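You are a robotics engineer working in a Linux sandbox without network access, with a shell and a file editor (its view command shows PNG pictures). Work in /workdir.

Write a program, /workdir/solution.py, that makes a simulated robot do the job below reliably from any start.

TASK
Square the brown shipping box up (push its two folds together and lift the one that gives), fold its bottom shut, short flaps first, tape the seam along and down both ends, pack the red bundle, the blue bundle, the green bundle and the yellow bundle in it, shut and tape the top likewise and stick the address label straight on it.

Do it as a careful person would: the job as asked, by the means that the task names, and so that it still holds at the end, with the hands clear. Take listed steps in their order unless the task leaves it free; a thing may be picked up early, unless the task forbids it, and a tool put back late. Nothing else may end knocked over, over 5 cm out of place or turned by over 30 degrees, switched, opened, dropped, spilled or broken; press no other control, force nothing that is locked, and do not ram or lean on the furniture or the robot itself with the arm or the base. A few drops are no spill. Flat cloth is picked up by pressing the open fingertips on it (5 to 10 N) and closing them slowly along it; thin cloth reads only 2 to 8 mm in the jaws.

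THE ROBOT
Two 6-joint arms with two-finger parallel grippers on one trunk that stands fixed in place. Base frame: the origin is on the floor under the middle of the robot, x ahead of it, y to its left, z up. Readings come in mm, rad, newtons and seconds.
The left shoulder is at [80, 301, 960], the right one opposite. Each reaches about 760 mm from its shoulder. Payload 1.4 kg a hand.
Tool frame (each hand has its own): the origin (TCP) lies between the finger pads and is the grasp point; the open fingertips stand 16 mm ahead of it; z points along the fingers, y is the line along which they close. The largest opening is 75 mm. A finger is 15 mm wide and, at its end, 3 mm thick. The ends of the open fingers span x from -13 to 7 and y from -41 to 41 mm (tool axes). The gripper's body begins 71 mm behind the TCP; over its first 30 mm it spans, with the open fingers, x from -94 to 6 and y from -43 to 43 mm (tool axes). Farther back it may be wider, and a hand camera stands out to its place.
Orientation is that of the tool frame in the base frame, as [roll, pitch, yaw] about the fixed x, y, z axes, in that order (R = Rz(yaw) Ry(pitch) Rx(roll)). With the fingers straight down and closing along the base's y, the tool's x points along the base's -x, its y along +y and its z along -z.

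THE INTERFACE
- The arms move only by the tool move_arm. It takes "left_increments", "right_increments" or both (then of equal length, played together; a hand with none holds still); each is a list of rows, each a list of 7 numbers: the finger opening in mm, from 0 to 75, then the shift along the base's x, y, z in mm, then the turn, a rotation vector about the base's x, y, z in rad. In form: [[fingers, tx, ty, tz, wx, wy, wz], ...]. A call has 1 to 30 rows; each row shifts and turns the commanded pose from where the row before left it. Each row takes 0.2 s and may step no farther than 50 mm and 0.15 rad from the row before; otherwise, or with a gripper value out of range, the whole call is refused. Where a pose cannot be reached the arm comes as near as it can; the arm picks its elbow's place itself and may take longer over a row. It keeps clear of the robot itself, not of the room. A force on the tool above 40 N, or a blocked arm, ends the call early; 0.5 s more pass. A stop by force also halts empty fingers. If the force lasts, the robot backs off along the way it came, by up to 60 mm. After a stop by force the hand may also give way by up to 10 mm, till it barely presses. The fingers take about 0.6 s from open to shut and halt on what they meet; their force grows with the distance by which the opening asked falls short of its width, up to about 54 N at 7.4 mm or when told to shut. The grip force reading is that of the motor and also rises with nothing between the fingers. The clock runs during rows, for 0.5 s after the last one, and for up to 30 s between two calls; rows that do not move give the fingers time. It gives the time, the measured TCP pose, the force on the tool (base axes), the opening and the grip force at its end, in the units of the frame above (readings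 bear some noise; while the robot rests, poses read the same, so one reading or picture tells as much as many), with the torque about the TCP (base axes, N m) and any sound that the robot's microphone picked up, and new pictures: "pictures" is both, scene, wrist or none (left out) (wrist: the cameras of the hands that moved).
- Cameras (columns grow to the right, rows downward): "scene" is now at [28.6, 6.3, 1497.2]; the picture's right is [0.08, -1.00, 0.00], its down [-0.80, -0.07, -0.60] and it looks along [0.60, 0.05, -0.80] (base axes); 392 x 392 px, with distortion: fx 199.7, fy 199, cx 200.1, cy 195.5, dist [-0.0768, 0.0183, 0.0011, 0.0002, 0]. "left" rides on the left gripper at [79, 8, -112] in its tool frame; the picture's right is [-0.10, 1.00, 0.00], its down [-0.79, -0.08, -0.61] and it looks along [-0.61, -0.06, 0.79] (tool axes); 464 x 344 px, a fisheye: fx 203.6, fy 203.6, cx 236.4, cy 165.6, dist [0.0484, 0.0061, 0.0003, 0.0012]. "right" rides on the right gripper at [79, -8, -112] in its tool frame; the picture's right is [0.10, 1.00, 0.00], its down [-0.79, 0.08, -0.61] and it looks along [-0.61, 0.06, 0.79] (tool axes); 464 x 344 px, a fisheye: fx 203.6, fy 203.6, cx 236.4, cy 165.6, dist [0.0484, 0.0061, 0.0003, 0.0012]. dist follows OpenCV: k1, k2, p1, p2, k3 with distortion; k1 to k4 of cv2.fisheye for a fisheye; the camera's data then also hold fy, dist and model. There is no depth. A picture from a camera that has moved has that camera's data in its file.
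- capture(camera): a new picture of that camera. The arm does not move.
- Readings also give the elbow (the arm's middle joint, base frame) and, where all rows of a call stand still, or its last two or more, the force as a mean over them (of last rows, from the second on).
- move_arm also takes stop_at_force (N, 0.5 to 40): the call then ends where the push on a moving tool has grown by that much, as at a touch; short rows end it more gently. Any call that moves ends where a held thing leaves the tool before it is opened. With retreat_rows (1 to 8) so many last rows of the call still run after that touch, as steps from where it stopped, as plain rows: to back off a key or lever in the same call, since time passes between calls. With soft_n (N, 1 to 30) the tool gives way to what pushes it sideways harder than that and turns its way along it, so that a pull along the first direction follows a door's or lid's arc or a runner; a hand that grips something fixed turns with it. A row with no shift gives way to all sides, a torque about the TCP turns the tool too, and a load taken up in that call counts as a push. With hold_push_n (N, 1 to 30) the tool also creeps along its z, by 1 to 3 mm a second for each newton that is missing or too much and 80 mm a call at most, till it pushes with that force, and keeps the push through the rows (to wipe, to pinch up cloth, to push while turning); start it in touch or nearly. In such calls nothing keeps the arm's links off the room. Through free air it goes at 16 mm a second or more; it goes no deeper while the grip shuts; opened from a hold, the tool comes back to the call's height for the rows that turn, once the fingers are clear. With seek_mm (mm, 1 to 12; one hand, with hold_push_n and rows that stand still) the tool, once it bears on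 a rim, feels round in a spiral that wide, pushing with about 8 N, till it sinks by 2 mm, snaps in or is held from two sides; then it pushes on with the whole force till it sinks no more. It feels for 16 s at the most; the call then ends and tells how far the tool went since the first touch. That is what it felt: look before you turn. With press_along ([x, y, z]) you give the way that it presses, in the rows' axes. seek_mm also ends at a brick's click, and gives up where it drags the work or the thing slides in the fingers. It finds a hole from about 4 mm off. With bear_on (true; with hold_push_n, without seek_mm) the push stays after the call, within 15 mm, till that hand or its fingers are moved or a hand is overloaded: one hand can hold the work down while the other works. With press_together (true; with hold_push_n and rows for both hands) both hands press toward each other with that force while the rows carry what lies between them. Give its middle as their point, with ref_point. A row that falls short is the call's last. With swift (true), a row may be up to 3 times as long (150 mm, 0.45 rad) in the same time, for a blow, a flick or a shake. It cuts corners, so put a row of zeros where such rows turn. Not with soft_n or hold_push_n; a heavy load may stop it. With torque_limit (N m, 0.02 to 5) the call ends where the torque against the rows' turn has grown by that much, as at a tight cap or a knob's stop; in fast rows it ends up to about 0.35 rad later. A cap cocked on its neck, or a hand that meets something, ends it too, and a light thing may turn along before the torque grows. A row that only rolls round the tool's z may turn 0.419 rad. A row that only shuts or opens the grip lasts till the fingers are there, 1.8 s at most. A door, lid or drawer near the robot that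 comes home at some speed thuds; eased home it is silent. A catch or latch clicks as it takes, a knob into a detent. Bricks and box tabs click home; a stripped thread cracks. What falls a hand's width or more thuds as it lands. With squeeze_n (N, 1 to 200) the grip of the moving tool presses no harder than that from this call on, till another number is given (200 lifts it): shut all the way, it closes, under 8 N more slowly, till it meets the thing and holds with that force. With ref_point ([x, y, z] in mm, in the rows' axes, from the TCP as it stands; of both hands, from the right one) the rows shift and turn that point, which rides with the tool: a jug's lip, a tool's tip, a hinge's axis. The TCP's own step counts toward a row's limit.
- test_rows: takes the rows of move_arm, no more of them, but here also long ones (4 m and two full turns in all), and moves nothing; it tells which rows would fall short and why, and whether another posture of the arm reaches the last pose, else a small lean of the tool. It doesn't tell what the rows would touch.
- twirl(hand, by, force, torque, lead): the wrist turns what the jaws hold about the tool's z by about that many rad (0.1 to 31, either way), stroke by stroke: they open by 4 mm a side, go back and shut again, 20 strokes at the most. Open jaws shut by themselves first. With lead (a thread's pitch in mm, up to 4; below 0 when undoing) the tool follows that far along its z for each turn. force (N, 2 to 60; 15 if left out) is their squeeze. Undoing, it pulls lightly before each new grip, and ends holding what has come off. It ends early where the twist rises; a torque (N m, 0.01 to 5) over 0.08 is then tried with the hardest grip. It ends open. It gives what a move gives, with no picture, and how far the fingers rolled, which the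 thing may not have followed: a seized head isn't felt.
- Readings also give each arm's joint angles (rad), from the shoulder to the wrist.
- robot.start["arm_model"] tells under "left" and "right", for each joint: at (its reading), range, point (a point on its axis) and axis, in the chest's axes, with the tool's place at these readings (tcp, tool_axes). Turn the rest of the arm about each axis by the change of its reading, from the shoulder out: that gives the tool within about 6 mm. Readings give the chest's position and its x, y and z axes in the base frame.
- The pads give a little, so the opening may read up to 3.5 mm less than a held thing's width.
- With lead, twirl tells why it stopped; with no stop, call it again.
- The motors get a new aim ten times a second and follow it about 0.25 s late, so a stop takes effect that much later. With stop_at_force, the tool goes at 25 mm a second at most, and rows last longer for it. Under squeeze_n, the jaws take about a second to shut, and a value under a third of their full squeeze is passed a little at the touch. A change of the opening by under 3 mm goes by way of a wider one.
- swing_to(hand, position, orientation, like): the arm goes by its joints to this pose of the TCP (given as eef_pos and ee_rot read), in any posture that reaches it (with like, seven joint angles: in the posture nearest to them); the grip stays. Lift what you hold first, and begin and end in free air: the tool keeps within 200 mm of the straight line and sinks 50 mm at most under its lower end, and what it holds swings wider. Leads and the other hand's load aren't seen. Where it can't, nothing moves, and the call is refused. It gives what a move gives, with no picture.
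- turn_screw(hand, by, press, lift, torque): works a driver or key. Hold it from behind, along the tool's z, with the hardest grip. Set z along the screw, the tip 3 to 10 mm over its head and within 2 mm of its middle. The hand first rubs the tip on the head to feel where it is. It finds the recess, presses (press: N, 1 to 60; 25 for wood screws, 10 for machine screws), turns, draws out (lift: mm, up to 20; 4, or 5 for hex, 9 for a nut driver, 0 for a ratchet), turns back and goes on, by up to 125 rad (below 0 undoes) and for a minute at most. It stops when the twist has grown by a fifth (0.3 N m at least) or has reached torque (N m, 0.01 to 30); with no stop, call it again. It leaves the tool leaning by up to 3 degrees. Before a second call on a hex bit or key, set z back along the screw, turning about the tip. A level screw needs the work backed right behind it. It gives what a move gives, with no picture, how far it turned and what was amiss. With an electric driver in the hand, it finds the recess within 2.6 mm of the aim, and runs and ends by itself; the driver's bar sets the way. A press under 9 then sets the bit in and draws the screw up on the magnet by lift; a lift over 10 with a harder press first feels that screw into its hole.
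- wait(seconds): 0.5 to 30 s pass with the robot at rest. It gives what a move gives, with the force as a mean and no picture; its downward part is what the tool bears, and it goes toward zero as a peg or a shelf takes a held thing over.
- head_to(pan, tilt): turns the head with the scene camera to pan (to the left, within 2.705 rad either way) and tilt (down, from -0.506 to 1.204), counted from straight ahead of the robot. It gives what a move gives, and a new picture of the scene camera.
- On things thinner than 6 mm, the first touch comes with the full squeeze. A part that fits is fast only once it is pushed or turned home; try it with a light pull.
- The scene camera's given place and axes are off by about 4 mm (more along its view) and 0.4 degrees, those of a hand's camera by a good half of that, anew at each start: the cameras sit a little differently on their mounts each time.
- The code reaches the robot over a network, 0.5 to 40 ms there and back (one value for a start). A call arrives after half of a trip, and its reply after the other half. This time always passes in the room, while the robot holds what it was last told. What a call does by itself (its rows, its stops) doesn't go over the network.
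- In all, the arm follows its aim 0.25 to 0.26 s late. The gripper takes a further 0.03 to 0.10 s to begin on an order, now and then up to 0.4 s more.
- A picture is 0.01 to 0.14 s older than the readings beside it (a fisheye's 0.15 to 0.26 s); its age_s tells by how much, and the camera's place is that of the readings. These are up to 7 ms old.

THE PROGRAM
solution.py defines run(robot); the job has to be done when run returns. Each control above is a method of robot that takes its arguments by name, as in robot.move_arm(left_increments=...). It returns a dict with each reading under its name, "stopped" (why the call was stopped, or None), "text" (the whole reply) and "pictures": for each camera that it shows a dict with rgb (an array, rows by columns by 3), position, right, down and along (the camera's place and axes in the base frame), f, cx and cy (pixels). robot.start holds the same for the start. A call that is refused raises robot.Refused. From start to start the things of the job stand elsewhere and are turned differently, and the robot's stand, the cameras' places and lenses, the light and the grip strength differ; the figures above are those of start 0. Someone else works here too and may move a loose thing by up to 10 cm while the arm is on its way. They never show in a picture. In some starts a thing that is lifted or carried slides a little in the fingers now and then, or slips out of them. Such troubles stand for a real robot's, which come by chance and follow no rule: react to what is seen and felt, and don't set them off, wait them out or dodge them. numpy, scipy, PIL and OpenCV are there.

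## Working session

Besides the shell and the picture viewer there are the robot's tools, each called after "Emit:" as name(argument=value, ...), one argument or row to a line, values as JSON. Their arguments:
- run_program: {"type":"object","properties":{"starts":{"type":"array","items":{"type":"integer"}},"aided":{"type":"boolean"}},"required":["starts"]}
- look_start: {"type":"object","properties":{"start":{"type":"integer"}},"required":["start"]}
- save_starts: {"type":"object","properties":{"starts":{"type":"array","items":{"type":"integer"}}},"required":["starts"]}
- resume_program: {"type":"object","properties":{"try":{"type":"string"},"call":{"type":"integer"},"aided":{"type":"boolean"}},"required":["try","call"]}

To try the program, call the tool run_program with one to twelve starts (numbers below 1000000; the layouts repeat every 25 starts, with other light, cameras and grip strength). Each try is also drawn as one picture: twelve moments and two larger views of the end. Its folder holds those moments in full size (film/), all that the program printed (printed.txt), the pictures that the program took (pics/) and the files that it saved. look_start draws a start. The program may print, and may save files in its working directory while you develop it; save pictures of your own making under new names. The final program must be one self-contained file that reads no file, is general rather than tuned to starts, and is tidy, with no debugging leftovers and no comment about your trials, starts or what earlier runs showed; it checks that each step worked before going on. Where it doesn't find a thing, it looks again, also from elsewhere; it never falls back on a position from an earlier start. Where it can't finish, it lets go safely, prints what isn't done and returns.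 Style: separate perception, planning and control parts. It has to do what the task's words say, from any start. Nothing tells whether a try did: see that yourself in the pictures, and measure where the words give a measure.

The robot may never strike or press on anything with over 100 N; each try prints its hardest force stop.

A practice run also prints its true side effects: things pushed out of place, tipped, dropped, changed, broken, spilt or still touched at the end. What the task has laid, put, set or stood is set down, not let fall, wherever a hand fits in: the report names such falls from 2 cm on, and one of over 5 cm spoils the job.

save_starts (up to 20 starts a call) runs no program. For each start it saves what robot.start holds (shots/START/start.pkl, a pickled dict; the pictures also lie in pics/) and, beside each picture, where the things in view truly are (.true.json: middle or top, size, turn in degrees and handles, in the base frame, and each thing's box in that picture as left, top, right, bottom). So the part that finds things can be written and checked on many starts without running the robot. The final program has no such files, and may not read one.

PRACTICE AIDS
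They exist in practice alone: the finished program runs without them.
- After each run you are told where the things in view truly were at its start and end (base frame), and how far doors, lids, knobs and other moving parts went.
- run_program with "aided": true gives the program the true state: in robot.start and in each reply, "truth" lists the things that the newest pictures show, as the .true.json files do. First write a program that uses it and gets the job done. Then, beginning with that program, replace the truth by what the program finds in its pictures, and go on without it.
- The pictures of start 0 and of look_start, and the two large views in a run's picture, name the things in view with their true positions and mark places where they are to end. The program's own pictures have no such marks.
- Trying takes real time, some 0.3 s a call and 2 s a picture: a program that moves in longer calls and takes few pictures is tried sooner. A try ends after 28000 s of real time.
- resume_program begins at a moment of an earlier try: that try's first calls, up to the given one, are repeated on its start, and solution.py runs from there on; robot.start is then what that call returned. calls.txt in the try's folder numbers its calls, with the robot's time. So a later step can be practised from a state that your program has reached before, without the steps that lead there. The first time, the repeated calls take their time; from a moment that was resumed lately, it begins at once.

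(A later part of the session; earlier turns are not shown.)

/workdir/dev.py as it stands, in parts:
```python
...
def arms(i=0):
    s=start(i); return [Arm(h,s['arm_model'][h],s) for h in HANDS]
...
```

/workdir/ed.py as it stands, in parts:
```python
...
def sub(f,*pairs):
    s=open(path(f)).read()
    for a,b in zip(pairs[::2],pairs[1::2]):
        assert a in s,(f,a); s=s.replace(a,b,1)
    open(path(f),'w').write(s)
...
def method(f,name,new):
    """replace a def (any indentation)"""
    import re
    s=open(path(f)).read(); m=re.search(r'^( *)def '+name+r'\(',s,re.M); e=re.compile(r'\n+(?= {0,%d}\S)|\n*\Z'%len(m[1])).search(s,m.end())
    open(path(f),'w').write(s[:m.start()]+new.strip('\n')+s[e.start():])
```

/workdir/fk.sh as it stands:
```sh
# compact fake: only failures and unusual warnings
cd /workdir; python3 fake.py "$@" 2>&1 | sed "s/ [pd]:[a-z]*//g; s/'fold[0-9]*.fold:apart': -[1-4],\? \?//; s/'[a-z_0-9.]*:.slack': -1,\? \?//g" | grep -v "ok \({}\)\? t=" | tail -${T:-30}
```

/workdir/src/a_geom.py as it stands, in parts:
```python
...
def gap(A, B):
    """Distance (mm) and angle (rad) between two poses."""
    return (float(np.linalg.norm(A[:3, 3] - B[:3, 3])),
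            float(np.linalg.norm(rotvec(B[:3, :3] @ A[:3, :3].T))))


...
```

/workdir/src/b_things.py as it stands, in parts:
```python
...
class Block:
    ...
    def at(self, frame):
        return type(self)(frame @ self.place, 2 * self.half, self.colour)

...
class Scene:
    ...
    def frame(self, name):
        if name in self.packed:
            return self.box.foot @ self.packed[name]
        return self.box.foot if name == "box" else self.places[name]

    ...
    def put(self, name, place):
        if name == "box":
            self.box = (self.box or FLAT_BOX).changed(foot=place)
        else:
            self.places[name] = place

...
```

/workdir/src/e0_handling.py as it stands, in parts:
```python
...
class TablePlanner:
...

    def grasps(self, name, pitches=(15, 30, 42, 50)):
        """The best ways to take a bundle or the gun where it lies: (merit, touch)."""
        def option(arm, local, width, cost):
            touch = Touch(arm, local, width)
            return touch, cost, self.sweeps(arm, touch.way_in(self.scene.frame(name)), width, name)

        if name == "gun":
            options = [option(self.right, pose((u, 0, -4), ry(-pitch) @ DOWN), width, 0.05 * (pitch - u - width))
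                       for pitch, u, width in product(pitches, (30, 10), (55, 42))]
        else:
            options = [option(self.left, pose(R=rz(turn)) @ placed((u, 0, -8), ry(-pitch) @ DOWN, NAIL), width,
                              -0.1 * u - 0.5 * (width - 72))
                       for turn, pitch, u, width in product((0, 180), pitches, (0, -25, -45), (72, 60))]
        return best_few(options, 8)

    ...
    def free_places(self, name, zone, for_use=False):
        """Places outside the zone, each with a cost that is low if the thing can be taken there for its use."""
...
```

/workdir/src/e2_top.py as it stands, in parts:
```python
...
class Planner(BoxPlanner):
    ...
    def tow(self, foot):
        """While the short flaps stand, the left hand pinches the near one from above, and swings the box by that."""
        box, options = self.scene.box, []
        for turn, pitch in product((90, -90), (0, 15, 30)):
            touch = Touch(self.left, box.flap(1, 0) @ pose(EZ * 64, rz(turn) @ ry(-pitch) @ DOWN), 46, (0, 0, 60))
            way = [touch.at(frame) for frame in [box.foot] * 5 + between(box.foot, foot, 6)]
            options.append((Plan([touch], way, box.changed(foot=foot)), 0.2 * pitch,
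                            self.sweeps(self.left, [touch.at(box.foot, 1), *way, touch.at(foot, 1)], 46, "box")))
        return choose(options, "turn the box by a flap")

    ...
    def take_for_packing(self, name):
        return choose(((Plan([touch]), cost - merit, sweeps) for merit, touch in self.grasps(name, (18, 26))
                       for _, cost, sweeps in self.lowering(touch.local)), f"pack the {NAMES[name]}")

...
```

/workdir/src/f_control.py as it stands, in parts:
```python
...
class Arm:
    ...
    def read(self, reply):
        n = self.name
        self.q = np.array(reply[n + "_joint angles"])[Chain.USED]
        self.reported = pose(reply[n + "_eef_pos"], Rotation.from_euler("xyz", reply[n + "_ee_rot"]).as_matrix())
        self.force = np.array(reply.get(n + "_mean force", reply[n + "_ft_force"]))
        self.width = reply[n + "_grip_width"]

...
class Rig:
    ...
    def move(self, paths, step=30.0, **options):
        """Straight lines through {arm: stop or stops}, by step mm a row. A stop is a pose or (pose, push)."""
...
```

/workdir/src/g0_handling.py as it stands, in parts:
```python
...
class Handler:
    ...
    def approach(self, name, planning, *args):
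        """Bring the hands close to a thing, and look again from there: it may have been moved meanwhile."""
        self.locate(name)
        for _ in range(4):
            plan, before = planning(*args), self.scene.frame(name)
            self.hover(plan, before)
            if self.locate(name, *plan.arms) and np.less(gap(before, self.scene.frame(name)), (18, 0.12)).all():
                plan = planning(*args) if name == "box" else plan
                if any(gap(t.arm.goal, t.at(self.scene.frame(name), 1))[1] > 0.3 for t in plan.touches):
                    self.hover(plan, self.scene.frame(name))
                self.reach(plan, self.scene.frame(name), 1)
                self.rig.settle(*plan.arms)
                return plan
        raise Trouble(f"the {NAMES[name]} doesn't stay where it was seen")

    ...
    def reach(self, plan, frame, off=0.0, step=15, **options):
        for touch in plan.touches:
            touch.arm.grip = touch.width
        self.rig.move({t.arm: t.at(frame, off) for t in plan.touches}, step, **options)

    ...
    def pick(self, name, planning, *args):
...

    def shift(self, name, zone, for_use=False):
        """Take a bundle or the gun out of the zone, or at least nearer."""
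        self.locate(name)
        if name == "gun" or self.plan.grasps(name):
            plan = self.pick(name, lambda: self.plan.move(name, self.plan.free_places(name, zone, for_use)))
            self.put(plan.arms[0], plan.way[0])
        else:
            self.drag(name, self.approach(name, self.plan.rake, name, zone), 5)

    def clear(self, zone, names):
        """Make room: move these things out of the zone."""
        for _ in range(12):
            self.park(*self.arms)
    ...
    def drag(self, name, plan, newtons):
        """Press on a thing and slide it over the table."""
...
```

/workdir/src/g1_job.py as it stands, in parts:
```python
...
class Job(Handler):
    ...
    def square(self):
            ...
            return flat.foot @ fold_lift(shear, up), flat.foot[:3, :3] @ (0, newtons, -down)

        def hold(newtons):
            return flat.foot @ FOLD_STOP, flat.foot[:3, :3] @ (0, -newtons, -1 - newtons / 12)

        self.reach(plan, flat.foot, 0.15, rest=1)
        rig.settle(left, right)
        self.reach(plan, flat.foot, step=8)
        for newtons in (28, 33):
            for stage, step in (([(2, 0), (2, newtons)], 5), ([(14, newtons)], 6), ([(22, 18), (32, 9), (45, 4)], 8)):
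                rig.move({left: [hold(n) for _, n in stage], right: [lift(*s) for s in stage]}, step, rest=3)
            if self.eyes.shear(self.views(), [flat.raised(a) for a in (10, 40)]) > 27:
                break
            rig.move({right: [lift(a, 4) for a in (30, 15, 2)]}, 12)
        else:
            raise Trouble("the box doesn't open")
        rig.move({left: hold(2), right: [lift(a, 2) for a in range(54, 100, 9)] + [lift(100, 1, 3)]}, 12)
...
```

```bash
cd /workdir; cat exp/harness.py; cat brief.py; cat ed.py
```

```text
# ---- development harness (never part of the final program) ----
import pickle, sys, traceback, base64, time as _time
np.set_printoptions(precision=1, suppress=True, linewidth=170)
class Proxy:
    def __init__(s,robot):
        s._r=robot; s.start=dict(robot.start); s.start.setdefault('arm_model',MODEL); s.Refused=robot.Refused; s.log=[]; s.truth={}; s.n=N0; s.rig=None; s.job=None; s._keep(robot.start,'start',{})
    def _keep(s,r,name,kw):
        s.seen={}
        for t in r.get('truth',[]) or []: s.seen[t['name'].replace('brown shipping box','').strip() or 'box']=t
        s.truth.update(s.seen); s.log.append(dict(r,call=name,kw=kw,n=s.n,real=_time.time()))
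    def state(s):
        if s.rig is None: return None
        st={h:{k:v for k,v in a.__dict__.items() if k!='chain'} for h,a in s.rig.arms.items()}; st['head']=s.rig.head_mount; st['scene']=s.rig.scene.__dict__
        if s.job is not None: st['eyes']={k:v for k,v in s.job.eyes.__dict__.items() if k not in('rig','scene')}
        st['job']={k:v for k,v in s.job.__dict__.items() if k not in('rig','left','right','robot','scene','eyes','plan','arms')} if s.job is not None else {}
        return pickle.dumps(_plain(st))
    def mark(s):
        if 'state' not in s.log[-1]: s.log[-1]['state']=s.state()
    def __getattr__(s,name):
        f=getattr(s._r,name)
        def g(**kw):
            s.mark(); s.n+=1
            r=f(**kw); s._keep(r,name,kw)
            if r.get('stopped'): print(f'  [{s.n}] STOP',r['stopped'])
            for l in r['text'].split('\n'):
                if not l.startswith(('left_','right_','time','chest','head','left joints allow','right joints allow','pictures','truth','camera')) and l.strip() and name!='capture': print(f'  [{s.n}] !',l[:200])
            return r
        return g
def _plain(x):
    if isinstance(x,dict): return {k:_plain(v) for k,v in x.items()}
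    if isinstance(x,(list,tuple)): return type(x)(_plain(v) for v in x)
    if type(x).__name__ in globals() and hasattr(x,'__dict__'): return {'__class':type(x).__name__,**_plain(x.__dict__)}
    return x
def _rich(x):
    if isinstance(x,dict):
        d={k:_rich(v) for k,v in x.items() if k!='__class'}
        if '__class' not in x: return d
        c=globals()[x['__class']]; o=c.__new__(c); o.__dict__.update(d); return o
    if isinstance(x,(list,tuple)): return type(x)(_rich(v) for v in x)
    return x
CAL={0:dict(left=([-.49,-.55,.11,1.71,-.85,-5.49],[8.5,-3.8,1.5]),right=([.06,-.25,.41,-.21,.59,2.06],[-1,.6,2.5])),
     2:dict(left=([-.47,-.08,-.59,-3.37,-.81,-1.26],[-14.7,0,6.9]),right=([.18,-.34,0,-3.26,1.57,-1.94],[-12.7,3.7,6.2])),
     6:dict(left=([.17,-.42,.82,1.95,.43,-.94],[13.6,.2,3.6]),right=([-.17,-.12,-.74,1.98,-.4,-.58],[7.8,2,2.5]))}
def devrig(P,cal=None,job=None):
    g=job.rig if job else Rig(P,Scene()); P.rig=g; P.job=job
    if cal is not None:
        for h,a in g.arms.items(): a.offsets=np.radians(CAL[cal][h][0]); a.shift=vec(*CAL[cal][h][1])
    if STATE:
        st=_rich(pickle.loads(base64.b64decode(STATE)))
        for h,a in g.arms.items(): a.__dict__.update(st[h])
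        g.head_mount=st['head']; g.scene.__dict__.update(st.get('scene',{}))
        if job: job.__dict__.update(st['job']); job.eyes.__dict__.update(st.get('eyes',{}))
    return g
def snap(tag='',*cams):
    P=PROXY; seen={}
    for c in cams or ('scene',):
        P.capture(camera=c); P.log[-1]['tag']=tag; seen.update(P.seen)
    out=[]
    for k,t in sorted(seen.items()):
        if 'now' in t: out.append(''.join(w[0] for w in k.replace('back','k').split())+'=%.0f'%t['now'])
        elif k=='box': out.append(f"box{t['centre']} yaw{t['yaw']} tilt{t['tilt']}")
    print(f'[{P.n}] t={P.rig.reply["time"]} {tag}:',' '.join(out))
def true_blocks(T=None):
    T=T or PROXY.truth; out={'table':Block(pose((650,0,720)),(900,1500,40))}
    for k,t in T.items():
        if 'bundle' in k or k=='label feeder': out[k]=Block(pose(t['centre'],rz(t['yaw'])),t['size'])
        elif 'flap' in k:
            d=unit(np.subtract(t['centre'],t['pivot'])); out[k]=Block(pose(t['centre'],aim(d,t['axis'])),(164 if k[0] in 'lr' else 234,4,86))
        elif 'wall' in k:
            d=unit(np.subtract(t['centre'],t['pivot'])); out[k]=Block(pose(t['centre'],aim(d,t['axis'])),(101,4,170 if k[0] in 'lr' else 240))
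        elif k=='blue tape gun' and t['centre'][2]<775:
            G=pose(t['handles'][0],rz(t['yaw'])); out['roll']=Block(G@pose((129,27,0)),(100,100,58)); out['handle']=Block(G,(122,22,32))
    return out
def near(limit=6):
    for h,a in PROXY.rig.arms.items():
        loc=hand_outline(round(a.width)); pts=apply(a.pose,loc)
        o=[f'{k}:{d.min():.0f}@{loc[d.argmin()].round()}' for k,b in true_blocks().items() for d in [b.distance(pts)] if d.min()<limit]
        if o: print('   near',h,*o)
def where(tag=''):
    g=PROXY.rig
    print(f'[{PROXY.n}] {tag}',*[f"| {h[0]} {a.pose[:3,3]} e{a.pose[:3,3]-a.goal[:3,3]} r{rotvec(a.pose[:3,:3]@a.goal[:3,:3].T)*57.3} F{a.force} w{a.width}" for h,a in g.arms.items()])
_row=Arm.row
def _marked(a,*q,**k): PROXY.mark(); return _row(a,*q,**k)
Arm.row=_marked
def run(robot):
    global PROXY
    P=PROXY=Proxy(robot); old=sys.stdout; sys.stdout=open('out.txt','w',buffering=1); t0=_time.time()
    try: main(P)
    except BaseException: traceback.print_exc(file=sys.stdout)
    finally:
        P.mark(); print('END call',P.n,'real',round(_time.time()-t0),'cpu',round(_time.process_time()))
        for r in P.log:
            r['pictures']={c:dict(p,rgb=cv2.imencode('.jpg',p['rgb'],[1,96,cv2.IMWRITE_JPEG_SAMPLING_FACTOR,cv2.IMWRITE_JPEG_SAMPLING_FACTOR_444])[1]) for c,p in (r.get('pictures') or {}).items()}
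        pickle.dump(P.log,open('log.pkl','wb')); sys.stdout=old
def boxpose():
    T=PROXY.truth; f=vec(*T['box']['centre']); k=vec(*T['back wall']['centre'])
    return (f+k)/2, wrap(T['box']['yaw'],180)
ROL=vec(235,-30,0)
def gun(c,s,a,h,th):
    u=-s*math.cos(rad(th))-EZ*math.sin(rad(th)); v=-s*math.sin(rad(th))+EZ*math.cos(rad(th))
    return placed(c+s*a+EZ*h,np.column_stack([u,v,np.cross(u,v)]),ROL)
def gunpose(P):
    t=P.truth['blue tape gun']; print('   gun',{k:t[k] for k in('centre','yaw','tilt','handles','foot_top_z')})
def tell(name):
    t=PROXY.seen.get(name) or dict(PROXY.truth[name],stale=1); print('   ',name,*[f'{k}={t[k]}' for k in('centre','size','yaw','tilt','foot_top_z','stale') if k in t])
def true_frame(name):
    T=PROXY.seen
    if name+' bundle' in T: t=T[name+' bundle']; return pose(t['centre'],rz(t['yaw']+180))
    if name=='gun' and 'blue tape gun' in T: t=T['blue tape gun']; return placed(t['centre'],rz(t['yaw']),(87,19,0))
    if name=='feeder' and 'address label' in T: t=T['address label']; return pose(t['centre'],rz(t['yaw']+90))
    if name=='box':
        for a,b in(('box','back wall'),('left wall','right wall')):
            if a in T and b in T: return pose((vec(*T[a]['centre'])+T[b]['centre'])/2,rz(PROXY.truth['box']['yaw']))
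def angles():
    return ' '.join(''.join(w[0] for w in k.replace('back','k').split()[:2])+'%.0f'%t['now'] for k,t in sorted(PROXY.seen.items()) if 'now' in t and abs(t['now'])>2 and k not in('back wall','right wall'))+(' tilt%d'%PROXY.seen['box']['tilt'] if 'box' in PROXY.seen else '')
_find=Eyes.find
def _found(e,name,views,*a,**k):
    b=e.scene.frame(name) if e.scene.knows(name) else None
    ok=_find(e,name,views,*a,**k); T=true_frame(name); s=''
    if ok:
        A=e.scene.frame(name)
        if b is not None and name!='box' and gap(A,b)[0]<3 and len(views)==1: return ok
        s=f'{A[:2,3].round().astype(int)} {bearing(A[:3,0]):.0f}'+('' if b is None else f' moved{gap(A,b)[0]:.0f}')
        if T is not None: s+=f' err{np.r_[(A-T)[:2,3],wrap(bearing(A[:3,0])-bearing(T[:3,0]),90 if name=="box" else 360)].round().astype(int)}'
    if VERBOSE or not ok: print(f'[{PROXY.n}] see{len(views)} {name}',s or 'NOT FOUND',angles() if name=='box' else '')
    return ok
Eyes.find=_found; VERBOSE=False
def jobrun(P,first=0,last=99,after=None):
    global VERBOSE
    job=Job(P); devrig(P,job=job)
    for k,(what,step,*args) in enumerate(job.steps()):
        if first<=k<=last:
            VERBOSE=k>0; print(f'== {k} {what} [{P.n}] t={job.rig.reply["time"]:.0f}'); job.attempt(step,*args,tries=TRIES)
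            if after: after(job,k)
    return job
TRIES=3
# brief.py [run] [tail]: step calls, troubles and the last lines of each try
import sys,glob,re,os
n=sys.argv[1] if len(sys.argv)>1 and sys.argv[1]!='-' else sorted(os.listdir('/workdir/runs'))[-1][:3]; tail=int(sys.argv[2]) if len(sys.argv)>2 else 8
for d in sorted(glob.glob(f'/workdir/runs/{n}*')):
    L=[re.sub(r' +',' ',l.rstrip()).replace('[ ','[').replace(' ]',']') for l in open(d+'/out.txt')]
    print('##',d.split('/')[-1],' '.join(m[1]+'@'+m[2] for l in L for m in [re.match(r'== (\d+).*\[(\d+)\]',l)] if m))
    tb=[m[1] for l in L for m in [re.search(r'File "solution.py", line \d+, in (\S+)',l)] if m][4:]
    i=next((k for k,l in enumerate(L) if l.startswith('Traceback')),None)
    if i is not None: L=L[:i]+['>'.join(tb)]+L[-2:]
    L=[l for l in L if 'heard: rip' not in l and '! stopped' not in l and 'see1' not in l and 'stops so far' not in l]; last=''
    for k,l in enumerate(L):
        m=re.search(r'\[(\d+)\]',l); last=m[0] if m else last
        if k>=len(L)-tail or re.search(r'^Trying|^Not |^Giv|^NOTE|\] ! (?!heard: snap)|tape .*(#\.|\.#)|moved([4-9]\d|\d\d\d)',l): print(('' if m else last)+l[:190])
import glob
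def path(f): return glob.glob('/workdir/src/'+f+'*')[0] if '/' not in f else '/workdir/'+f
def sub(f,*pairs):
    s=open(path(f)).read()
    for a,b in zip(pairs[::2],pairs[1::2]):
        assert a in s,(f,a); s=s.replace(a,b,1)
    open(path(f),'w').write(s)
def span(f,a,b,new):
    """replace from a up to (not including) b"""
    s=open(path(f)).read(); i=s.index(a); j=s.index(b,i+1) if b else len(s); open(path(f),'w').write(s[:i]+new+s[j:])
def method(f,name,new):
    """replace a def (any indentation)"""
    import re
    s=open(path(f)).read(); m=re.search(r'^( *)def '+name+r'\(',s,re.M); e=re.compile(r'\n+(?= {0,%d}\S)|\n*\Z'%len(m[1])).search(s,m.end())
    open(path(f),'w').write(s[:m.start()]+new.strip('\n')+s[e.start():])
```

```bash
cd /workdir; grep -n -B8 -A3 "can't reach" runs/052_start10/out.txt | cut -c1-170 | head -50; sed -n '/^class Chain/,$p' src/a_geom.py
```

```text
88-== 9 packing the green bundle [376] t=644
89-[378] see1 box [424  91] -23 moved2  tilt90
90-[382] see2 green [679 425] 3 moved6 err[3 1 0] 
91-[392] see1 box [423  92] -23 moved2 err[-1  1  0] kb90 lw92 rb90 tilt90
92-[402] t=678.4 9: kbf=90 ktf=1 kw=88 box[389.0, 12.0, 792.0] yaw157.0 tilt90 ftf=-0 ltf=0 lw=92 rbf=90 rtf=17 rw=92
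93-== 10 packing the yellow bundle [402] t=678
94-[404] see1 box [422  89] -23 moved4  tilt90
95-[408] see2 yellow [661 504] -12 moved6 err[ 2  0 -3] 
96:Trying again: the left arm can't reach [602. 516. 838.].
97-[412] see1 box [422  90] -21 moved1  tilt90
98-[413] see1 yellow [658 500] -9 moved5 err[-1 -4  0] 
99-[416] see2 yellow [660 504] -11 moved5 err[ 1  0 -2] 
100:Trying again: the left arm can't reach [615. 513. 786.].
101-[434] see1 box [422  90] -21 moved0  tilt90
102-[435] see1 yellow [534 481] -9 moved3 err[ 0 -4 -2] 
103-[438] see2 yellow [542 486] -8 moved9 err[ 8  1 -1] 
class Chain:
    """Kinematics of one arm, from the robot's own description. Takes single values or stacks of them."""
    USED = [0, 1, 3, 4, 5, 6]

    def __init__(self, model, chest):
        at, points, axes = (np.array(model[k])[self.USED] for k in ("at", "point", "axis"))
        self.lo, self.hi = np.array(model["range"])[self.USED].T
        self.lo[2] = 0.34  # the robot won't stretch its elbow any farther
        self.sense = np.sign(axes[0, 2])
        self.base = vec(*points[0, :2], points[1, 2]) + chest
        self.shoulder = np.linalg.norm(points[1, :2] - points[0, :2])
        self.upper, self.fore = np.linalg.norm(points[2:4] - points[1:3], axis=1)
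        self.crank = at[1] + at[2] - math.acos((points[3, 2] - points[2, 2]) / self.fore)
        wrist = points[4] + axes[4] * (axes[4] @ (points[3] - points[4]))
        self.knuckle = np.linalg.norm(wrist - points[3])
        self.tcp = np.array(model["tool_axes"]) @ (model["tcp"] - wrist) * (1, 0, 1)

    def forward(self, q):
        """Tool pose, and a point on and the direction of each joint axis."""
        q = np.moveaxis(np.asarray(q, float), -1, 0)[..., None]
        out = np.cos(q[0]) * EX + self.sense * np.sin(q[0]) * EY
        side = np.cos(q[0]) * EY - self.sense * np.sin(q[0]) * EX

        def leaning(angle):
            return np.sin(angle) * out + np.cos(angle) * EZ

        pitch = q[1] + q[2] + q[3]
        ahead, under = leaning(pitch), leaning(pitch + np.pi / 2)
        z = np.sin(q[4]) * ahead + self.sense * np.cos(q[4]) * side
        across = np.sin(q[4]) * side - self.sense * np.cos(q[4]) * ahead
        c, s = np.cos(q[5]), self.sense * np.sin(q[5])
        R = np.stack([c * under + s * across, c * across - s * under, z], -1)
        links = [0 * out, self.shoulder * out, self.upper * leaning(q[1]),
                 self.fore * leaning(q[1] + q[2] - self.crank), self.knuckle * ahead, 0 * out]
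        points = self.base + np.cumsum(np.stack(links, -2), -2)
        T = np.zeros(R.shape[:-2] + (4, 4))
        T[..., :3, :3], T[..., :3, 3], T[..., 3, 3] = R, points[..., 5, :] + R @ self.tcp, 1
        axes = [self.sense * EZ + 0 * out, side, side, side, self.sense * under, self.sense * z]
        return T, points, np.stack(axes, -2)

    def inverse(self, T):
        """Joint angles, elbow up, for a tool pose. They lie out of range if it can't be reached."""
        x, z = T[..., :3, 0], T[..., :3, 2]
        wrist = T[..., :3, 3] - T[..., :3, :3] @ self.tcp - self.base
        turn = np.arctan2(wrist[..., 1], wrist[..., 0])

        def in_plane(v):
            c, s = np.cos(turn), np.sin(turn)
            return v[..., 2] + 1j * (c * v[..., 0] + s * v[..., 1]), c * v[..., 1] - s * v[..., 0]

        (z_in, z_side), (x_in, x_side) = in_plane(z), in_plane(x)
        pitch = np.angle(-z_in) + np.pi
        span = in_plane(wrist)[0] - 1j * self.shoulder - self.knuckle * np.exp(1j * pitch)
        c = (np.abs(span) ** 2 - self.upper ** 2 - self.fore ** 2) / (2 * self.upper * self.fore)
        bend = np.arccos(np.clip(c, -1, 1)) - np.sqrt(2 * np.maximum(c - 1, 0))
        lean = np.angle(span / (self.upper + self.fore * np.exp(1j * bend)))
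        swivel = np.arccos(np.clip(self.sense * z_side, -1, 1))
        roll = np.arctan2(self.sense * x_side, np.sin(swivel) * (x_in * np.exp(-1j * pitch)).imag)
        elbow = bend + self.crank
        return np.stack([self.sense * turn, lean, elbow, pitch - lean - elbow, swivel, roll], -1)

    def slack(self, q):
        """How far (rad) the joints stay inside their ranges."""
        return np.minimum(q - self.lo, self.hi - q).min(-1)
```

```bash
cd /workdir; sed -n '/== 2/,/== 4/p' runs/052_start7/out.txt | cut -c1-200; cat trace.py | head -30
```

```text
== 2 squaring the box up [89] t=128
[90] see1 box [436 -15] -0 moved0 err[-6  1  0]  tilt0
[92] see1 box [435 -14] -0 moved1 err[-7  2  0]  tilt0
[101] shear 8  tilt16
  [103] STOP stopped in row 16 (right hand): the arm was blocked (hand on something outside); the commanded pose is now the measured one
  [103] ! stops so far: 1
  [103] ! stopped in row 16 (right hand): the arm was blocked (hand on something outside); the commanded pose is now the measured one
Trying again: the robot stopped a move (stopped in row 16 (right hand): the arm was blocked (hand on something outside); the commanded pose is now the measured one).
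  [104] ! stops so far: 1
  [105] ! stops so far: 1
  [106] ! stops so far: 1
  [107] ! stops so far: 1
  [108] ! stops so far: 1
[109] see1 box [433 -11] -0 moved25  tilt0
  [110] ! stops so far: 1
[111] see1 box [433 -13] -1 moved2 err[-10   2  -2]  tilt0
  [112] ! stops so far: 1
  [113] ! stops so far: 1
  [114] ! stops so far: 1
  [115] ! stops so far: 1
  [116] ! stops so far: 1
  [117] ! stops so far: 1
  [118] ! stops so far: 1
  [119] ! stops so far: 1
  [120] ! stops so far: 1
[121] shear 40 lw41 tilt0
  [122] ! stops so far: 1
  [123] ! stops so far: 1
  [124] ! stops so far: 1
  [125] ! stops so far: 1
  [126] ! stops so far: 1
  [127] ! stops so far: 1
[128] shear 88 lw89 tilt0
[129] t=201.9 2: kbf=0 kw=91 box[450.0, 70.0, 742.0] yaw-85.0 tilt0 lbf=0 ltf=1 lw=89 rbf=-0 rtf=-0 rw=89
== 3 standing the box bottom up [129] t=202
  [130] ! stops so far: 1
[132] see1 box [447  69] 4 moved1  tilt0
  [133] ! stops so far: 1
[134] see1 box [447  70] 4 moved2 err[-3  1 -1] lw89 tilt0
  [135] ! stops so far: 1
  [136] ! stops so far: 1
  [137] ! stops so far: 1
  [138] ! stops so far: 1
  [139] ! stops so far: 1
  [140] ! stops so far: 1
  [141] ! stops so far: 1
  [142] ! stops so far: 1
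Trying again: the box didn't turn with the hands.
  [144] ! stops so far: 1
  [145] ! stops so far: 1
  [146] ! stops so far: 1
[148] see1 box [470  17] 9 moved3  tilt0
  [149] ! stops so far: 1
[150] see1 box [469  17] 9 moved1 err[-4  1  0] lw89 tilt0
  [151] ! stops so far: 1
  [152] ! stops so far: 1
  [153] ! stops so far: 1
  [154] ! stops so far: 1
  [155] ! stops so far: 1
  [156] ! stops so far: 1
  [157] ! stops so far: 1
[159] t=253.6 3: kbf=0 kw=94 box[370.0, 14.0, 876.0] yaw-78.0 tilt90 fbf=0 ftf=1 lbf=0 ltf=1 lw=86 rbf=-0 rw=86
== 4 folding the bottom shut [159] t=254
# trace.py RUN A B : hand poses, errors and forces per call
exec(open('/workdir/dev.py').read())
L=pickle.load(open(rundir(sys.argv[1])+'/log.pkl','rb')); A=arms(); I=lambda v:'('+' '.join('%.0f'%x for x in v)+')'
for r in L:
    if int(sys.argv[2])<=r['n']<=int(sys.argv[3]) and r['call'] in('move_arm','wait') and r.get('state'):
        st=pickle.loads(r['state']); o=[]
        for a in A:
            if a.name+'_increments' in r['kw'] or r['call']=='wait':
                a.__dict__.update({k:v for k,v in st[a.name].items() if k!='held'}); a.read(r)
                o.append(f"{a.name[0]}{I(a.pose[:3,3])} e{I((a.pose-a.goal)[:3,3])} r{I(rotvec(a.pose[:3,:3]@a.goal[:3,:3].T)*57.3)} P{I(a.pushing)} F{I(a.force)} w{a.width:.0f}"+(f' q{I(np.degrees(a.q))}' if len(sys.argv)>4 else ''))
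        print(r['n'],f"t{r['time']:.0f}",*o,r.get('heard') or '')
```

```bash
cd /workdir; python3 trace.py 052_start7 93 143; cat show.py; ls runs/052_start7/ runs/052_start7/film; ls runs/052_start7/pics | sed -n 30,70p | tr '\n' ' '
```

```text
93 t131 l(416 218 811) e(0 0 -0) r(0 0 0) P(0 0 0) F(2 1 0) w0 r(417 -196 836) e(2 0 1) r(0 -0 -0) P(0 0 0) F(-4 -0 1) w75 
94 t132 r(417 -196 836) e(2 1 1) r(0 -0 0) P(0 0 0) F(-4 -0 0) w75 
95 t133 r(415 -197 835) e(1 -0 -0) r(0 0 0) P(0 0 0) F(-4 -1 -0) w75 
96 t134 l(415 214 762) e(-1 1 1) r(0 0 0) P(0 0 0) F(0 0 1) w0 r(413 -197 774) e(-1 0 -1) r(-0 1 0) P(0 0 0) F(0 -0 1) w75 
97 t135 l(415 213 752) e(-1 1 1) r(0 0 0) P(0 0 0) F(0 0 0) w0 r(411 -197 764) e(-3 -0 -1) r(-0 1 0) P(0 0 0) F(0 -0 1) w75 
98 t139 l(414 193 753) e(-2 -10 2) r(-1 0 -1) P(-0 -28 -3) F(2 28 4) w0 r(412 -173 764) e(-3 14 -1) r(2 0 1) P(0 28 0) F(-4 -28 2) w75 
99 t141 l(413 193 753) e(-2 -10 2) r(-1 1 -1) P(-0 -28 -3) F(1 28 3) w0 r(417 -171 804) e(2 12 4) r(2 -1 1) P(0 28 0) F(0 -28 -1) w75 
100 t145 l(416 201 752) e(-0 -2 1) r(-0 0 0) P(-0 -4 -1) F(2 7 3) w0 r(416 -161 869) e(2 -21 -3) r(-5 -0 -1) P(0 4 0) F(4 -8 2) w75 
102 t149 r(413 -183 765) e(-1 4 -0) r(1 1 0) P(0 4 0) F(1 -2 1) w75 
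103 t153 l(414 196 753) e(0 0 0) r(0 0 0) P(0 0 0) F(1 29 2) w0 r(415 -183 762) e(0 0 0) r(0 0 0) P(0 0 0) F(-1 -25 0) w75 
104 t154 l(414 195 753) e(-0 -1 0) r(-0 0 -0) P(0 0 0) F(-1 1 0) w14 r(415 -182 762) e(-0 1 -0) r(-0 -0 0) P(0 0 0) F(0 -1 -0) w75 
105 t155 l(416 213 807) e(1 -4 -2) r(-0 -0 -0) P(0 0 0) F(-1 -2 -2) w14 r(419 -208 813) e(4 7 -0) r(1 -1 -0) P(0 0 0) F(0 0 -2) w75 
108 t160 l(200 561 1001) e(-0 1 1) r(0 -0 0) P(0 0 0) F(-1 -1 -2) w14 r(200 -562 1001) e(-1 -2 1) r(-0 -0 -0) P(0 0 0) F(-0 0 -2) w75 
110 t164 l(413 220 811) e(-1 -2 -0) r(0 0 -0) P(0 0 0) F(0 1 2) w0 r(412 -190 835) e(-1 3 0) r(0 0 0) P(0 0 0) F(1 0 2) w75 
112 t164 l(417 219 813) e(1 -0 1) r(0 -0 0) P(0 0 0) F(-5 -1 2) w0 r(407 -192 831) e(-3 3 -4) r(-0 1 0) P(0 0 0) F(4 1 -1) w75 
113 t165 r(410 -195 832) e(-1 -1 -3) r(0 0 -0) P(0 0 0) F(4 1 -0) w75 
114 t166 l(417 219 811) e(0 -0 -0) r(0 0 0) P(0 0 0) F(-5 -1 0) w0 r(410 -195 833) e(-0 -0 -3) r(0 0 -0) P(0 0 0) F(2 -0 -1) w75 
115 t168 l(416 216 760) e(-1 1 -0) r(0 -0 -0) P(0 0 0) F(1 -0 2) w0 r(410 -195 779) e(-0 -0 3) r(0 -0 -0) P(0 0 0) F(-2 -0 2) w75 
116 t168 r(410 -195 776) e(-1 0 0) r(0 -0 -0) P(0 0 0) F(-1 0 1) w75 
117 t169 l(416 216 751) e(-1 1 -0) r(0 0 0) P(0 0 0) F(-0 1 2) w0 r(412 -194 768) e(1 1 2) r(0 -0 -0) P(0 0 0) F(-1 1 2) w75 
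118 t173 l(413 195 751) e(-4 -9 -0) r(-1 1 -1) P(-0 -28 -3) F(2 27 3) w0 r(416 -171 768) e(5 14 3) r(2 -1 1) P(0 28 0) F(-3 -27 2) w75 
119 t175 l(412 195 751) e(-4 -9 -0) r(-1 1 -1) P(-0 -28 -3) F(2 27 2) w0 r(417 -163 817) e(6 18 17) r(2 -2 1) P(0 28 0) F(-1 -25 3) w75 
120 t179 l(414 202 749) e(-2 -2 -2) r(-0 0 -0) P(-0 -4 -1) F(1 5 -0) w0 r(415 -139 874) e(3 -1 3) r(-0 -1 0) P(0 4 0) F(4 -4 1) w75 
122 t185 l(414 203 748) e(-3 -1 -4) r(0 1 0) P(-0 -2 -1) F(0 2 -0) w0 r(417 15 928) e(3 5 12) r(1 -2 0) P(0 1 -3) F(-3 -3 4) w75 
123 t188 l(365 398 900) e(6 2 -2) r(1 -1 1) P(0 0 0) F(-3 -2 -1) w0 
124 t191 r(421 108 881) e(6 6 13) r(2 -2 0) P(0 1 -2) F(-3 -5 3) w75 
125 t195 l(361 397 902) e(2 2 1) r(0 -1 -0) P(0 0 0) F(-3 -3 -0) w0 r(422 108 881) e(7 6 12) r(2 -2 -0) P(0 1 -2) F(-3 -5 3) w75 
126 t200 r(417 -47 963) e(4 1 1) r(0 -1 -0) P(0 0 0) F(-0 0 -2) w75 
127 t202 r(365 -168 982) e(2 0 1) r(-0 -0 -1) P(0 0 0) F(3 1 1) w75 
130 t205 l(204 566 1008) e(4 6 7) r(2 -1 -0) P(0 0 0) F(2 2 1) w0 r(199 -562 1002) e(-1 -1 2) r(-1 -0 -1) P(0 0 0) F(-2 3 -3) w75 
133 t212 l(396 238 827) e(-0 2 -1) r(0 0 1) P(0 0 0) F(-0 1 2) w20 r(422 -102 829) e(2 2 1) r(0 -0 0) P(0 0 0) F(-2 -0 2) w20 
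135 t215 l(395 237 828) e(-0 0 0) r(-0 0 0) P(0 0 0) F(0 0 2) w20 r(423 -102 830) e(3 1 2) r(0 -0 -0) P(0 0 0) F(-2 0 2) w20 
136 t216 r(423 -101 831) e(3 1 2) r(0 -1 0) P(0 0 0) F(0 -0 2) w20 
137 t216 r(423 -102 831) e(3 1 2) r(0 -1 -0) P(0 0 0) F(0 -0 1) w20 
138 t218 l(397 208 827) e(-1 1 -1) r(0 0 -0) P(0 0 0) F(0 1 2) w20 r(416 -73 828) e(-1 -0 -1) r(-0 0 0) P(0 0 0) F(-0 0 3) w20 
139 t219 l(397 205 828) e(-1 -2 -0) r(-0 0 -0) P(1 -7 0) F(-0 6 2) w20 r(416 -70 829) e(-1 3 1) r(0 1 0) P(-1 7 0) F(-0 -6 2) w20 
140 t224 l(405 155 919) e(-3 -7 3) r(-1 -0 -1) P(1 -7 0) F(-1 3 0) w20 r(454 -103 922) e(-2 10 5) r(2 0 1) P(-1 7 -0) F(-1 -2 0) w20 
141 t226 l(406 160 915) e(-2 -3 -1) r(-0 0 -0) P(0 0 0) F(1 0 1) w20 r(458 -116 915) e(1 -3 -3) r(-0 0 -0) P(0 0 0) F(-1 -0 1) w20 
142 t227 l(405 192 918) e(3 -1 3) r(-0 -1 0) P(0 0 0) F(-3 -2 -0) w20 r(465 -142 919) e(4 0 2) r(0 -0 -0) P(0 0 0) F(-5 1 -0) w20 
# usage: show.py [run] [cols] [scale] [call numbers...]  -> tmp/a.png, montage of tagged pictures
exec(open('/workdir/dev.py').read())
a=sys.argv[1:]+['']*3; L=load(a[0] if a[0] not in('','-') else None); sel=[int(x) for x in a[3:] if x]; ims=[]
for r in L:
    if (r['n'] in sel) if sel else 'tag' in r:
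        for c,p in r['pictures'].items():
            if c=='scene':
                v=View(p); u=v.project(vec(450,0,850)); k=p['f']*.58
                im=cv2.warpAffine(p['rgb'],np.float32([[k/232,0,u[0]-k],[0,k/232,u[1]-k*172/232]]),(464,344),flags=cv2.INTER_CUBIC|cv2.WARP_INVERSE_MAP)
            else: im=p['rgb'][::-1,::-1].copy()
            cv2.putText(im,f"{r['n']} {r.get('tag','')}",(4,14),0,.5,(255,255,0)); ims.append(im)
save('a',grid(ims,int(a[1] or 3)),float(a[2] or 1))
runs/052_start7/:
calls.txt
film
film.png
log.pkl
out.txt
pics
printed.txt
solution.py

runs/052_start7/film:
00_0s.png
01_333s.png
02_458s.png
03_546s.png
04_611s.png
05_657s.png
06_692s.png
07_730s.png
08_768s.png
09_773s.png
10_777s.png
11_777s.png
022_right.png 025_left.json 025_left.png 026_right.json 026_right.png 030_scene.json 030_scene.png 031_scene.json 031_scene.png 033_scene.json 033_scene.png 034_scene.json 034_scene.png 035_scene.json 035_scene.png 038_scene.json 038_scene.png 039_right.json 039_right.png 053_scene.json 053_scene.png 054_scene.json 054_scene.png 055_scene.json 055_scene.png 057_scene.json 057_scene.png 058_left.json 058_left.png 073_scene.json 073_scene.png 074_scene.json 074_scene.png 076_scene.json 076_scene.png 089_scene.json 089_scene.png 090_scene.json 090_scene.png 092_scene.json 092_scene.png 
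```

```bash
cd /workdir; python3 show.py 052_start7 2 1 134 143 150 158; python3 trace.py 052_start7 149 157; python3 flapsat.py 052_start7 128 159 b
```

```text
149 t240 l(410 180 827) e(0 -0 -0) r(-0 -0 -0) P(0 0 0) F(-1 1 3) w20 r(462 -156 826) e(2 2 -1) r(0 1 -0) P(0 0 0) F(-2 0 1) w20 
151 t242 l(406 180 826) e(-1 0 -1) r(-0 0 -0) P(0 0 0) F(1 1 2) w20 r(464 -156 828) e(3 2 1) r(-0 -0 -0) P(0 0 0) F(-3 1 2) w20 
152 t243 r(462 -157 826) e(1 1 -1) r(-0 -0 0) P(0 0 0) F(-1 1 1) w20 
153 t244 l(408 151 826) e(-3 1 -1) r(-0 1 -0) P(0 0 0) F(-0 2 3) w20 r(455 -129 827) e(-1 -1 0) r(0 0 0) P(0 0 0) F(1 -1 4) w20 
154 t246 l(407 147 826) e(-4 -3 -1) r(-0 1 -1) P(1 -7 0) F(-2 6 3) w20 r(453 -124 827) e(-3 4 0) r(0 0 1) P(-1 7 0) F(1 -5 2) w20 
155 t251 l(412 161 928) e(4 -3 15) r(-3 -2 -0) P(1 -7 0) F(-0 4 4) w20 r(457 -111 913) e(1 4 -0) r(0 0 0) P(-1 7 -0) F(-1 -5 1) w20 
156 t252 l(410 163 919) e(3 0 5) r(-2 -1 0) P(0 0 0) F(-0 -0 2) w20 r(458 -113 912) e(1 1 -2) r(-0 0 0) P(0 0 0) F(0 -0 1) w20 
157 t254 l(406 192 915) e(3 -0 2) r(-0 -0 0) P(0 0 0) F(-3 -2 1) w20 r(466 -145 914) e(5 -1 1) r(-0 -0 -1) P(0 0 0) F(-5 1 -0) w20 
128 scene [None, 0.0, None, 0.0] shear [88.9] [450.   68.5 828.5] (-85.0, 0) model [448.  69.] 4 []
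129 scene [None, 0.0, None, 0.0] shear [88.9] [450.   68.5 828.5] (-85.0, 0) model [448.  69.] 4 []
131 scene [None, 0.0, None, None] shear [] (-85.0, 0) model [448.  69.] 4 []
132 scene [None, 0.0, None, None] shear [] (-85.0, 0) model [447.  69.] 4 []
134 scene [None, -0.0, None, 0.1] shear [88.9] [450.   68.5 828.5] (-85.0, 0) model [447.  70.] 4 []
143 scene [None, 0.0, None, 0.2] shear [89.4] [472.   17.  828.5] (-81.0, 0) model [468.  19.] 9 []
147 scene [None, None, None, None] shear [] (-81.0, 0) model [468.  19.] 9 []
148 scene [None, None, None, None] shear [] (-81.0, 0) model [470.  17.] 9 []
150 scene [None, -0.0, None, 0.2] shear [88.9] [472.5  16.  828.5] (-81.0, 0) model [469.  17.] 9 []
158 scene [-0.0, 0.0, 0.0, 0.2] shear [86.0] [455.5  26.5 876. ] (-78.0, 90) model [453.  28.] -79 []
159 scene [-0.0, 0.0, 0.0, 0.2] shear [86.0] [455.5  26.5 876. ] (-78.0, 90) model [453.  28.] -79 []
```

View /workdir/tmp/a.png

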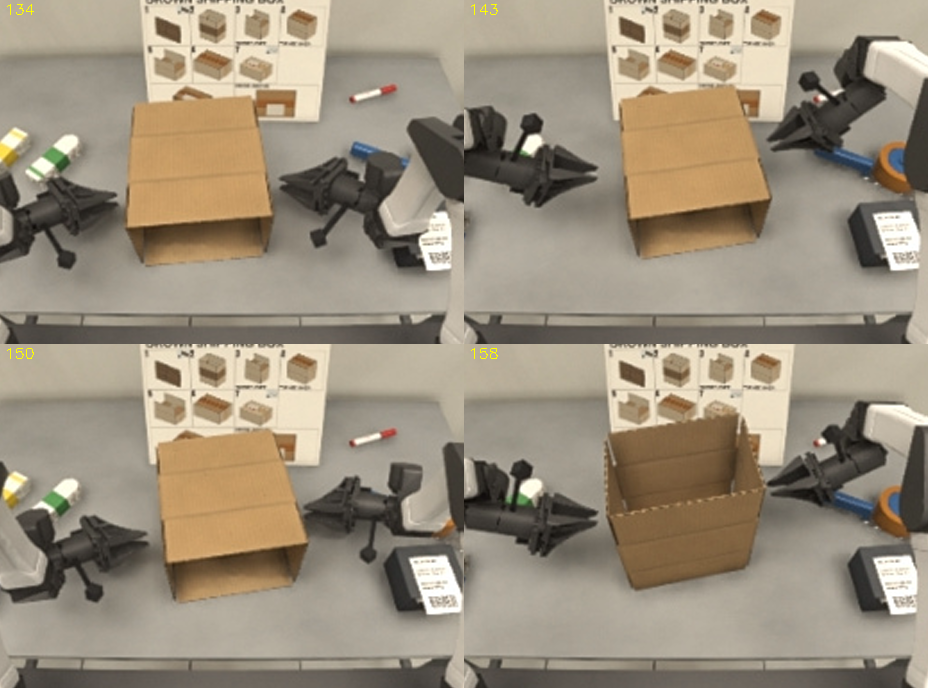

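```bash
cd /workdir; cp -r src bak/src_052b; cat > tmp/e.py <<'EOF'
exec(open('/workdir/ed.py').read())
sub('a_geom','''        lean = np.angle(span / (self.upper + self.fore * np.exp(1j * bend)))
''','''        bent = np.maximum(bend, self.lo[2] - self.crank)
        lean = np.angle(span / (self.upper + self.fore * np.exp(1j * bent)))
''','''        elbow = bend + self.crank
        return np.stack([self.sense * turn, lean, elbow, pitch - lean - elbow, swivel, roll], -1)
''','''        return np.stack([self.sense * turn, lean, bend + self.crank, pitch - lean - bent - self.crank, swivel, roll], -1)
''')
method('a_geom','slack','''
    def slack(self, q):
        """How far (rad) the joints stay inside their ranges. A nearly straight elbow's last bit gives little reach."""
        bend = q[..., 2] - self.crank
        stretch = bend * np.abs(bend) - (self.lo[2] - self.crank) ** 2
        spare = np.minimum(q - self.lo, self.hi - q)
        spare[..., 2] = np.minimum(stretch, self.hi[2] - q[..., 2])
        return spare.min(-1)
''')
sub('e0','def grasps(self, name, pitches=(15, 30, 42, 50)):','def grasps(self, name, pitches=(15, 30, 42, 50), offsets=(0, -25, -45)):',
 'pitches, (0, -25, -45), (72, 60))]','pitches, offsets, (72, 60))]')
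sub('e2','self.grasps(name, (18, 26))','self.grasps(name, (18, 24), (4,))',
 "46, (0, 0, 60))","70, (0, 0, 60))",'touch.at(foot, 1)], 46, "box")','touch.at(foot, 1)], 70, "box")')
sub('g0','''plan = planning(*args) if name == "box" else plan
                if any(gap(t.arm.goal, t.at(self.scene.frame(name), 1))[1] > 0.3 for t in plan.touches):''','''plan = planning(*args)
                if np.greater([gap(t.arm.goal, t.at(self.scene.frame(name), 1)) for t in plan.touches], (45, 0.3)).any():''')
method('g0','shift','''
    def shift(self, name, zone, for_use=False):
        """Take a bundle or the gun out of the zone, or at least nearer."""
        try:
            plan = self.pick(name, lambda: self.plan.move(name, self.plan.free_places(name, zone, for_use)))
        except NoRoom:
            if name == "gun" or self.plan.grasps(name):
                raise
            self.drag(name, self.approach(name, self.plan.rake, name, zone), 5)
        else:
            self.put(plan.arms[0], plan.way[0])
''')
sub('g1','(0, -newtons, -1 - newtons / 12)','(0, -newtons, -3 - newtons / 20)','for newtons in (28, 33):','for newtons in (28, 29):')
EOF
python3 tmp/e.py; python3 -c "
exec(open('/workdir/dev.py').read())
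a=arms()[0]; print(a.chain.crank,a.chain.upper,a.chain.fore,a.chain.lo,a.chain.hi)"; time sh fk.sh 0 1 2 3 4 5 6 7 8 9 10 11 12 13 14
```

```text
0.24042639844118652 263.9574776360768 252.19906819812002 [-2.58 -1.54  0.34 -1.54  0.03 -2.06] [3.02 2.06 3.05 1.54 3.11 2.06]
1/0 FAIL 5 taping the bottom: there is no room or reach to take the tape gun @approach72<pick98<take_gun227<tape251 box[485.  25.] -25 {'fold_long_flaps216.fold_long_flaps:apart': -3} t=179 cpu=14
0/0 FAIL 11 folding the top shut: there is no room or reach to turn the box by a flap @approach72<swing136<fold_flaps176 box[445.  25.] -80 {'fold_long_flaps216.fold_long_flaps:apart': -3} t=518 cpu=48
2/0 FAIL 11 folding the top shut: there is no room or reach to turn the box by a flap @approach72<swing136<fold_flaps176 box[435.  25.] -80 {'fold_long_flaps216.fold_long_flaps:apart': -3} t=505 cpu=40
3/0 FAIL 11 folding the top shut: there is no room or reach to turn the box by a flap @approach72<swing136<fold_flaps176 box[448.  25.] -80 {'fold_long_flaps216.fold_long_flaps:apart': -3, } t=489 cpu=33
4/0 FAIL 11 folding the top shut: there is no room or reach to turn the box by a flap @approach72<swing136<fold_flaps176 box[435.  25.] -80 {'fold_long_flaps216.fold_long_flaps:apart': -3} t=518 cpu=47
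5/0 FAIL 11 folding the top shut: there is no room or reach to turn the box by a flap @approach72<swing136<fold_flaps176 box[435.  25.] -80 {'fold_long_flaps216.fold_long_flaps:apart': -3} t=507 cpu=43
6/0 FAIL 11 folding the top shut: there is no room or reach to turn the box by a flap @approach72<swing136<fold_flaps176 box[435.  25.] -80 {'fold_long_flaps216.fold_long_flaps:apart': -3} t=532 cpu=45
7/0 FAIL 11 folding the top shut: there is no room or reach to turn the box by a flap @approach72<swing136<fold_flaps176 box[435.  25.] -80 {'fold_long_flaps216.fold_long_flaps:apart': -3} t=484 cpu=34
8/0 FAIL 11 folding the top shut: there is no room or reach to turn the box by a flap @approach72<swing136<fold_flaps176 box[435.  25.] -80 {'fold_long_flaps216.fold_long_flaps:apart': -3} t=534 cpu=48
9/0 FAIL 11 folding the top shut: there is no room or reach to turn the box by a flap @approach72<swing136<fold_flaps176 box[448.  25.] -80 {'fold_long_flaps216.fold_long_flaps:apart': -3} t=537 cpu=48
10/0 FAIL 11 folding the top shut: there is no room or reach to turn the box by a flap @approach72<swing136<fold_flaps176 box[435.  25.] -80 {'fold_long_flaps216.fold_long_flaps:apart': -3} t=504 cpu=39
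11/0 FAIL 11 folding the top shut: there is no room or reach to turn the box by a flap @approach72<swing136<fold_flaps176 box[435.  25.] -80 {'fold_long_flaps216.fold_long_flaps:apart': -3} t=532 cpu=44
12/0 FAIL 11 folding the top shut: there is no room or reach to turn the box by a flap @approach72<swing136<fold_flaps176 box[435.  25.] -80 {'fold_long_flaps216.fold_long_flaps:apart': -3} t=536 cpu=50
13/0 FAIL 11 folding the top shut: there is no room or reach to turn the box by a flap @approach72<swing136<fold_flaps176 box[435.  25.] -80 {'fold_long_flaps216.fold_long_flaps:apart': -3} t=502 cpu=37
14/0 FAIL 11 folding the top shut: there is no room or reach to turn the box by a flap @approach72<swing136<fold_flaps176 box[435.  25.] -80 {'fold_long_flaps216.fold_long_flaps:apart': -3} t=487 cpu=34
real	5m21.754s
user	9m59.587s
sys	0m4.314s
```

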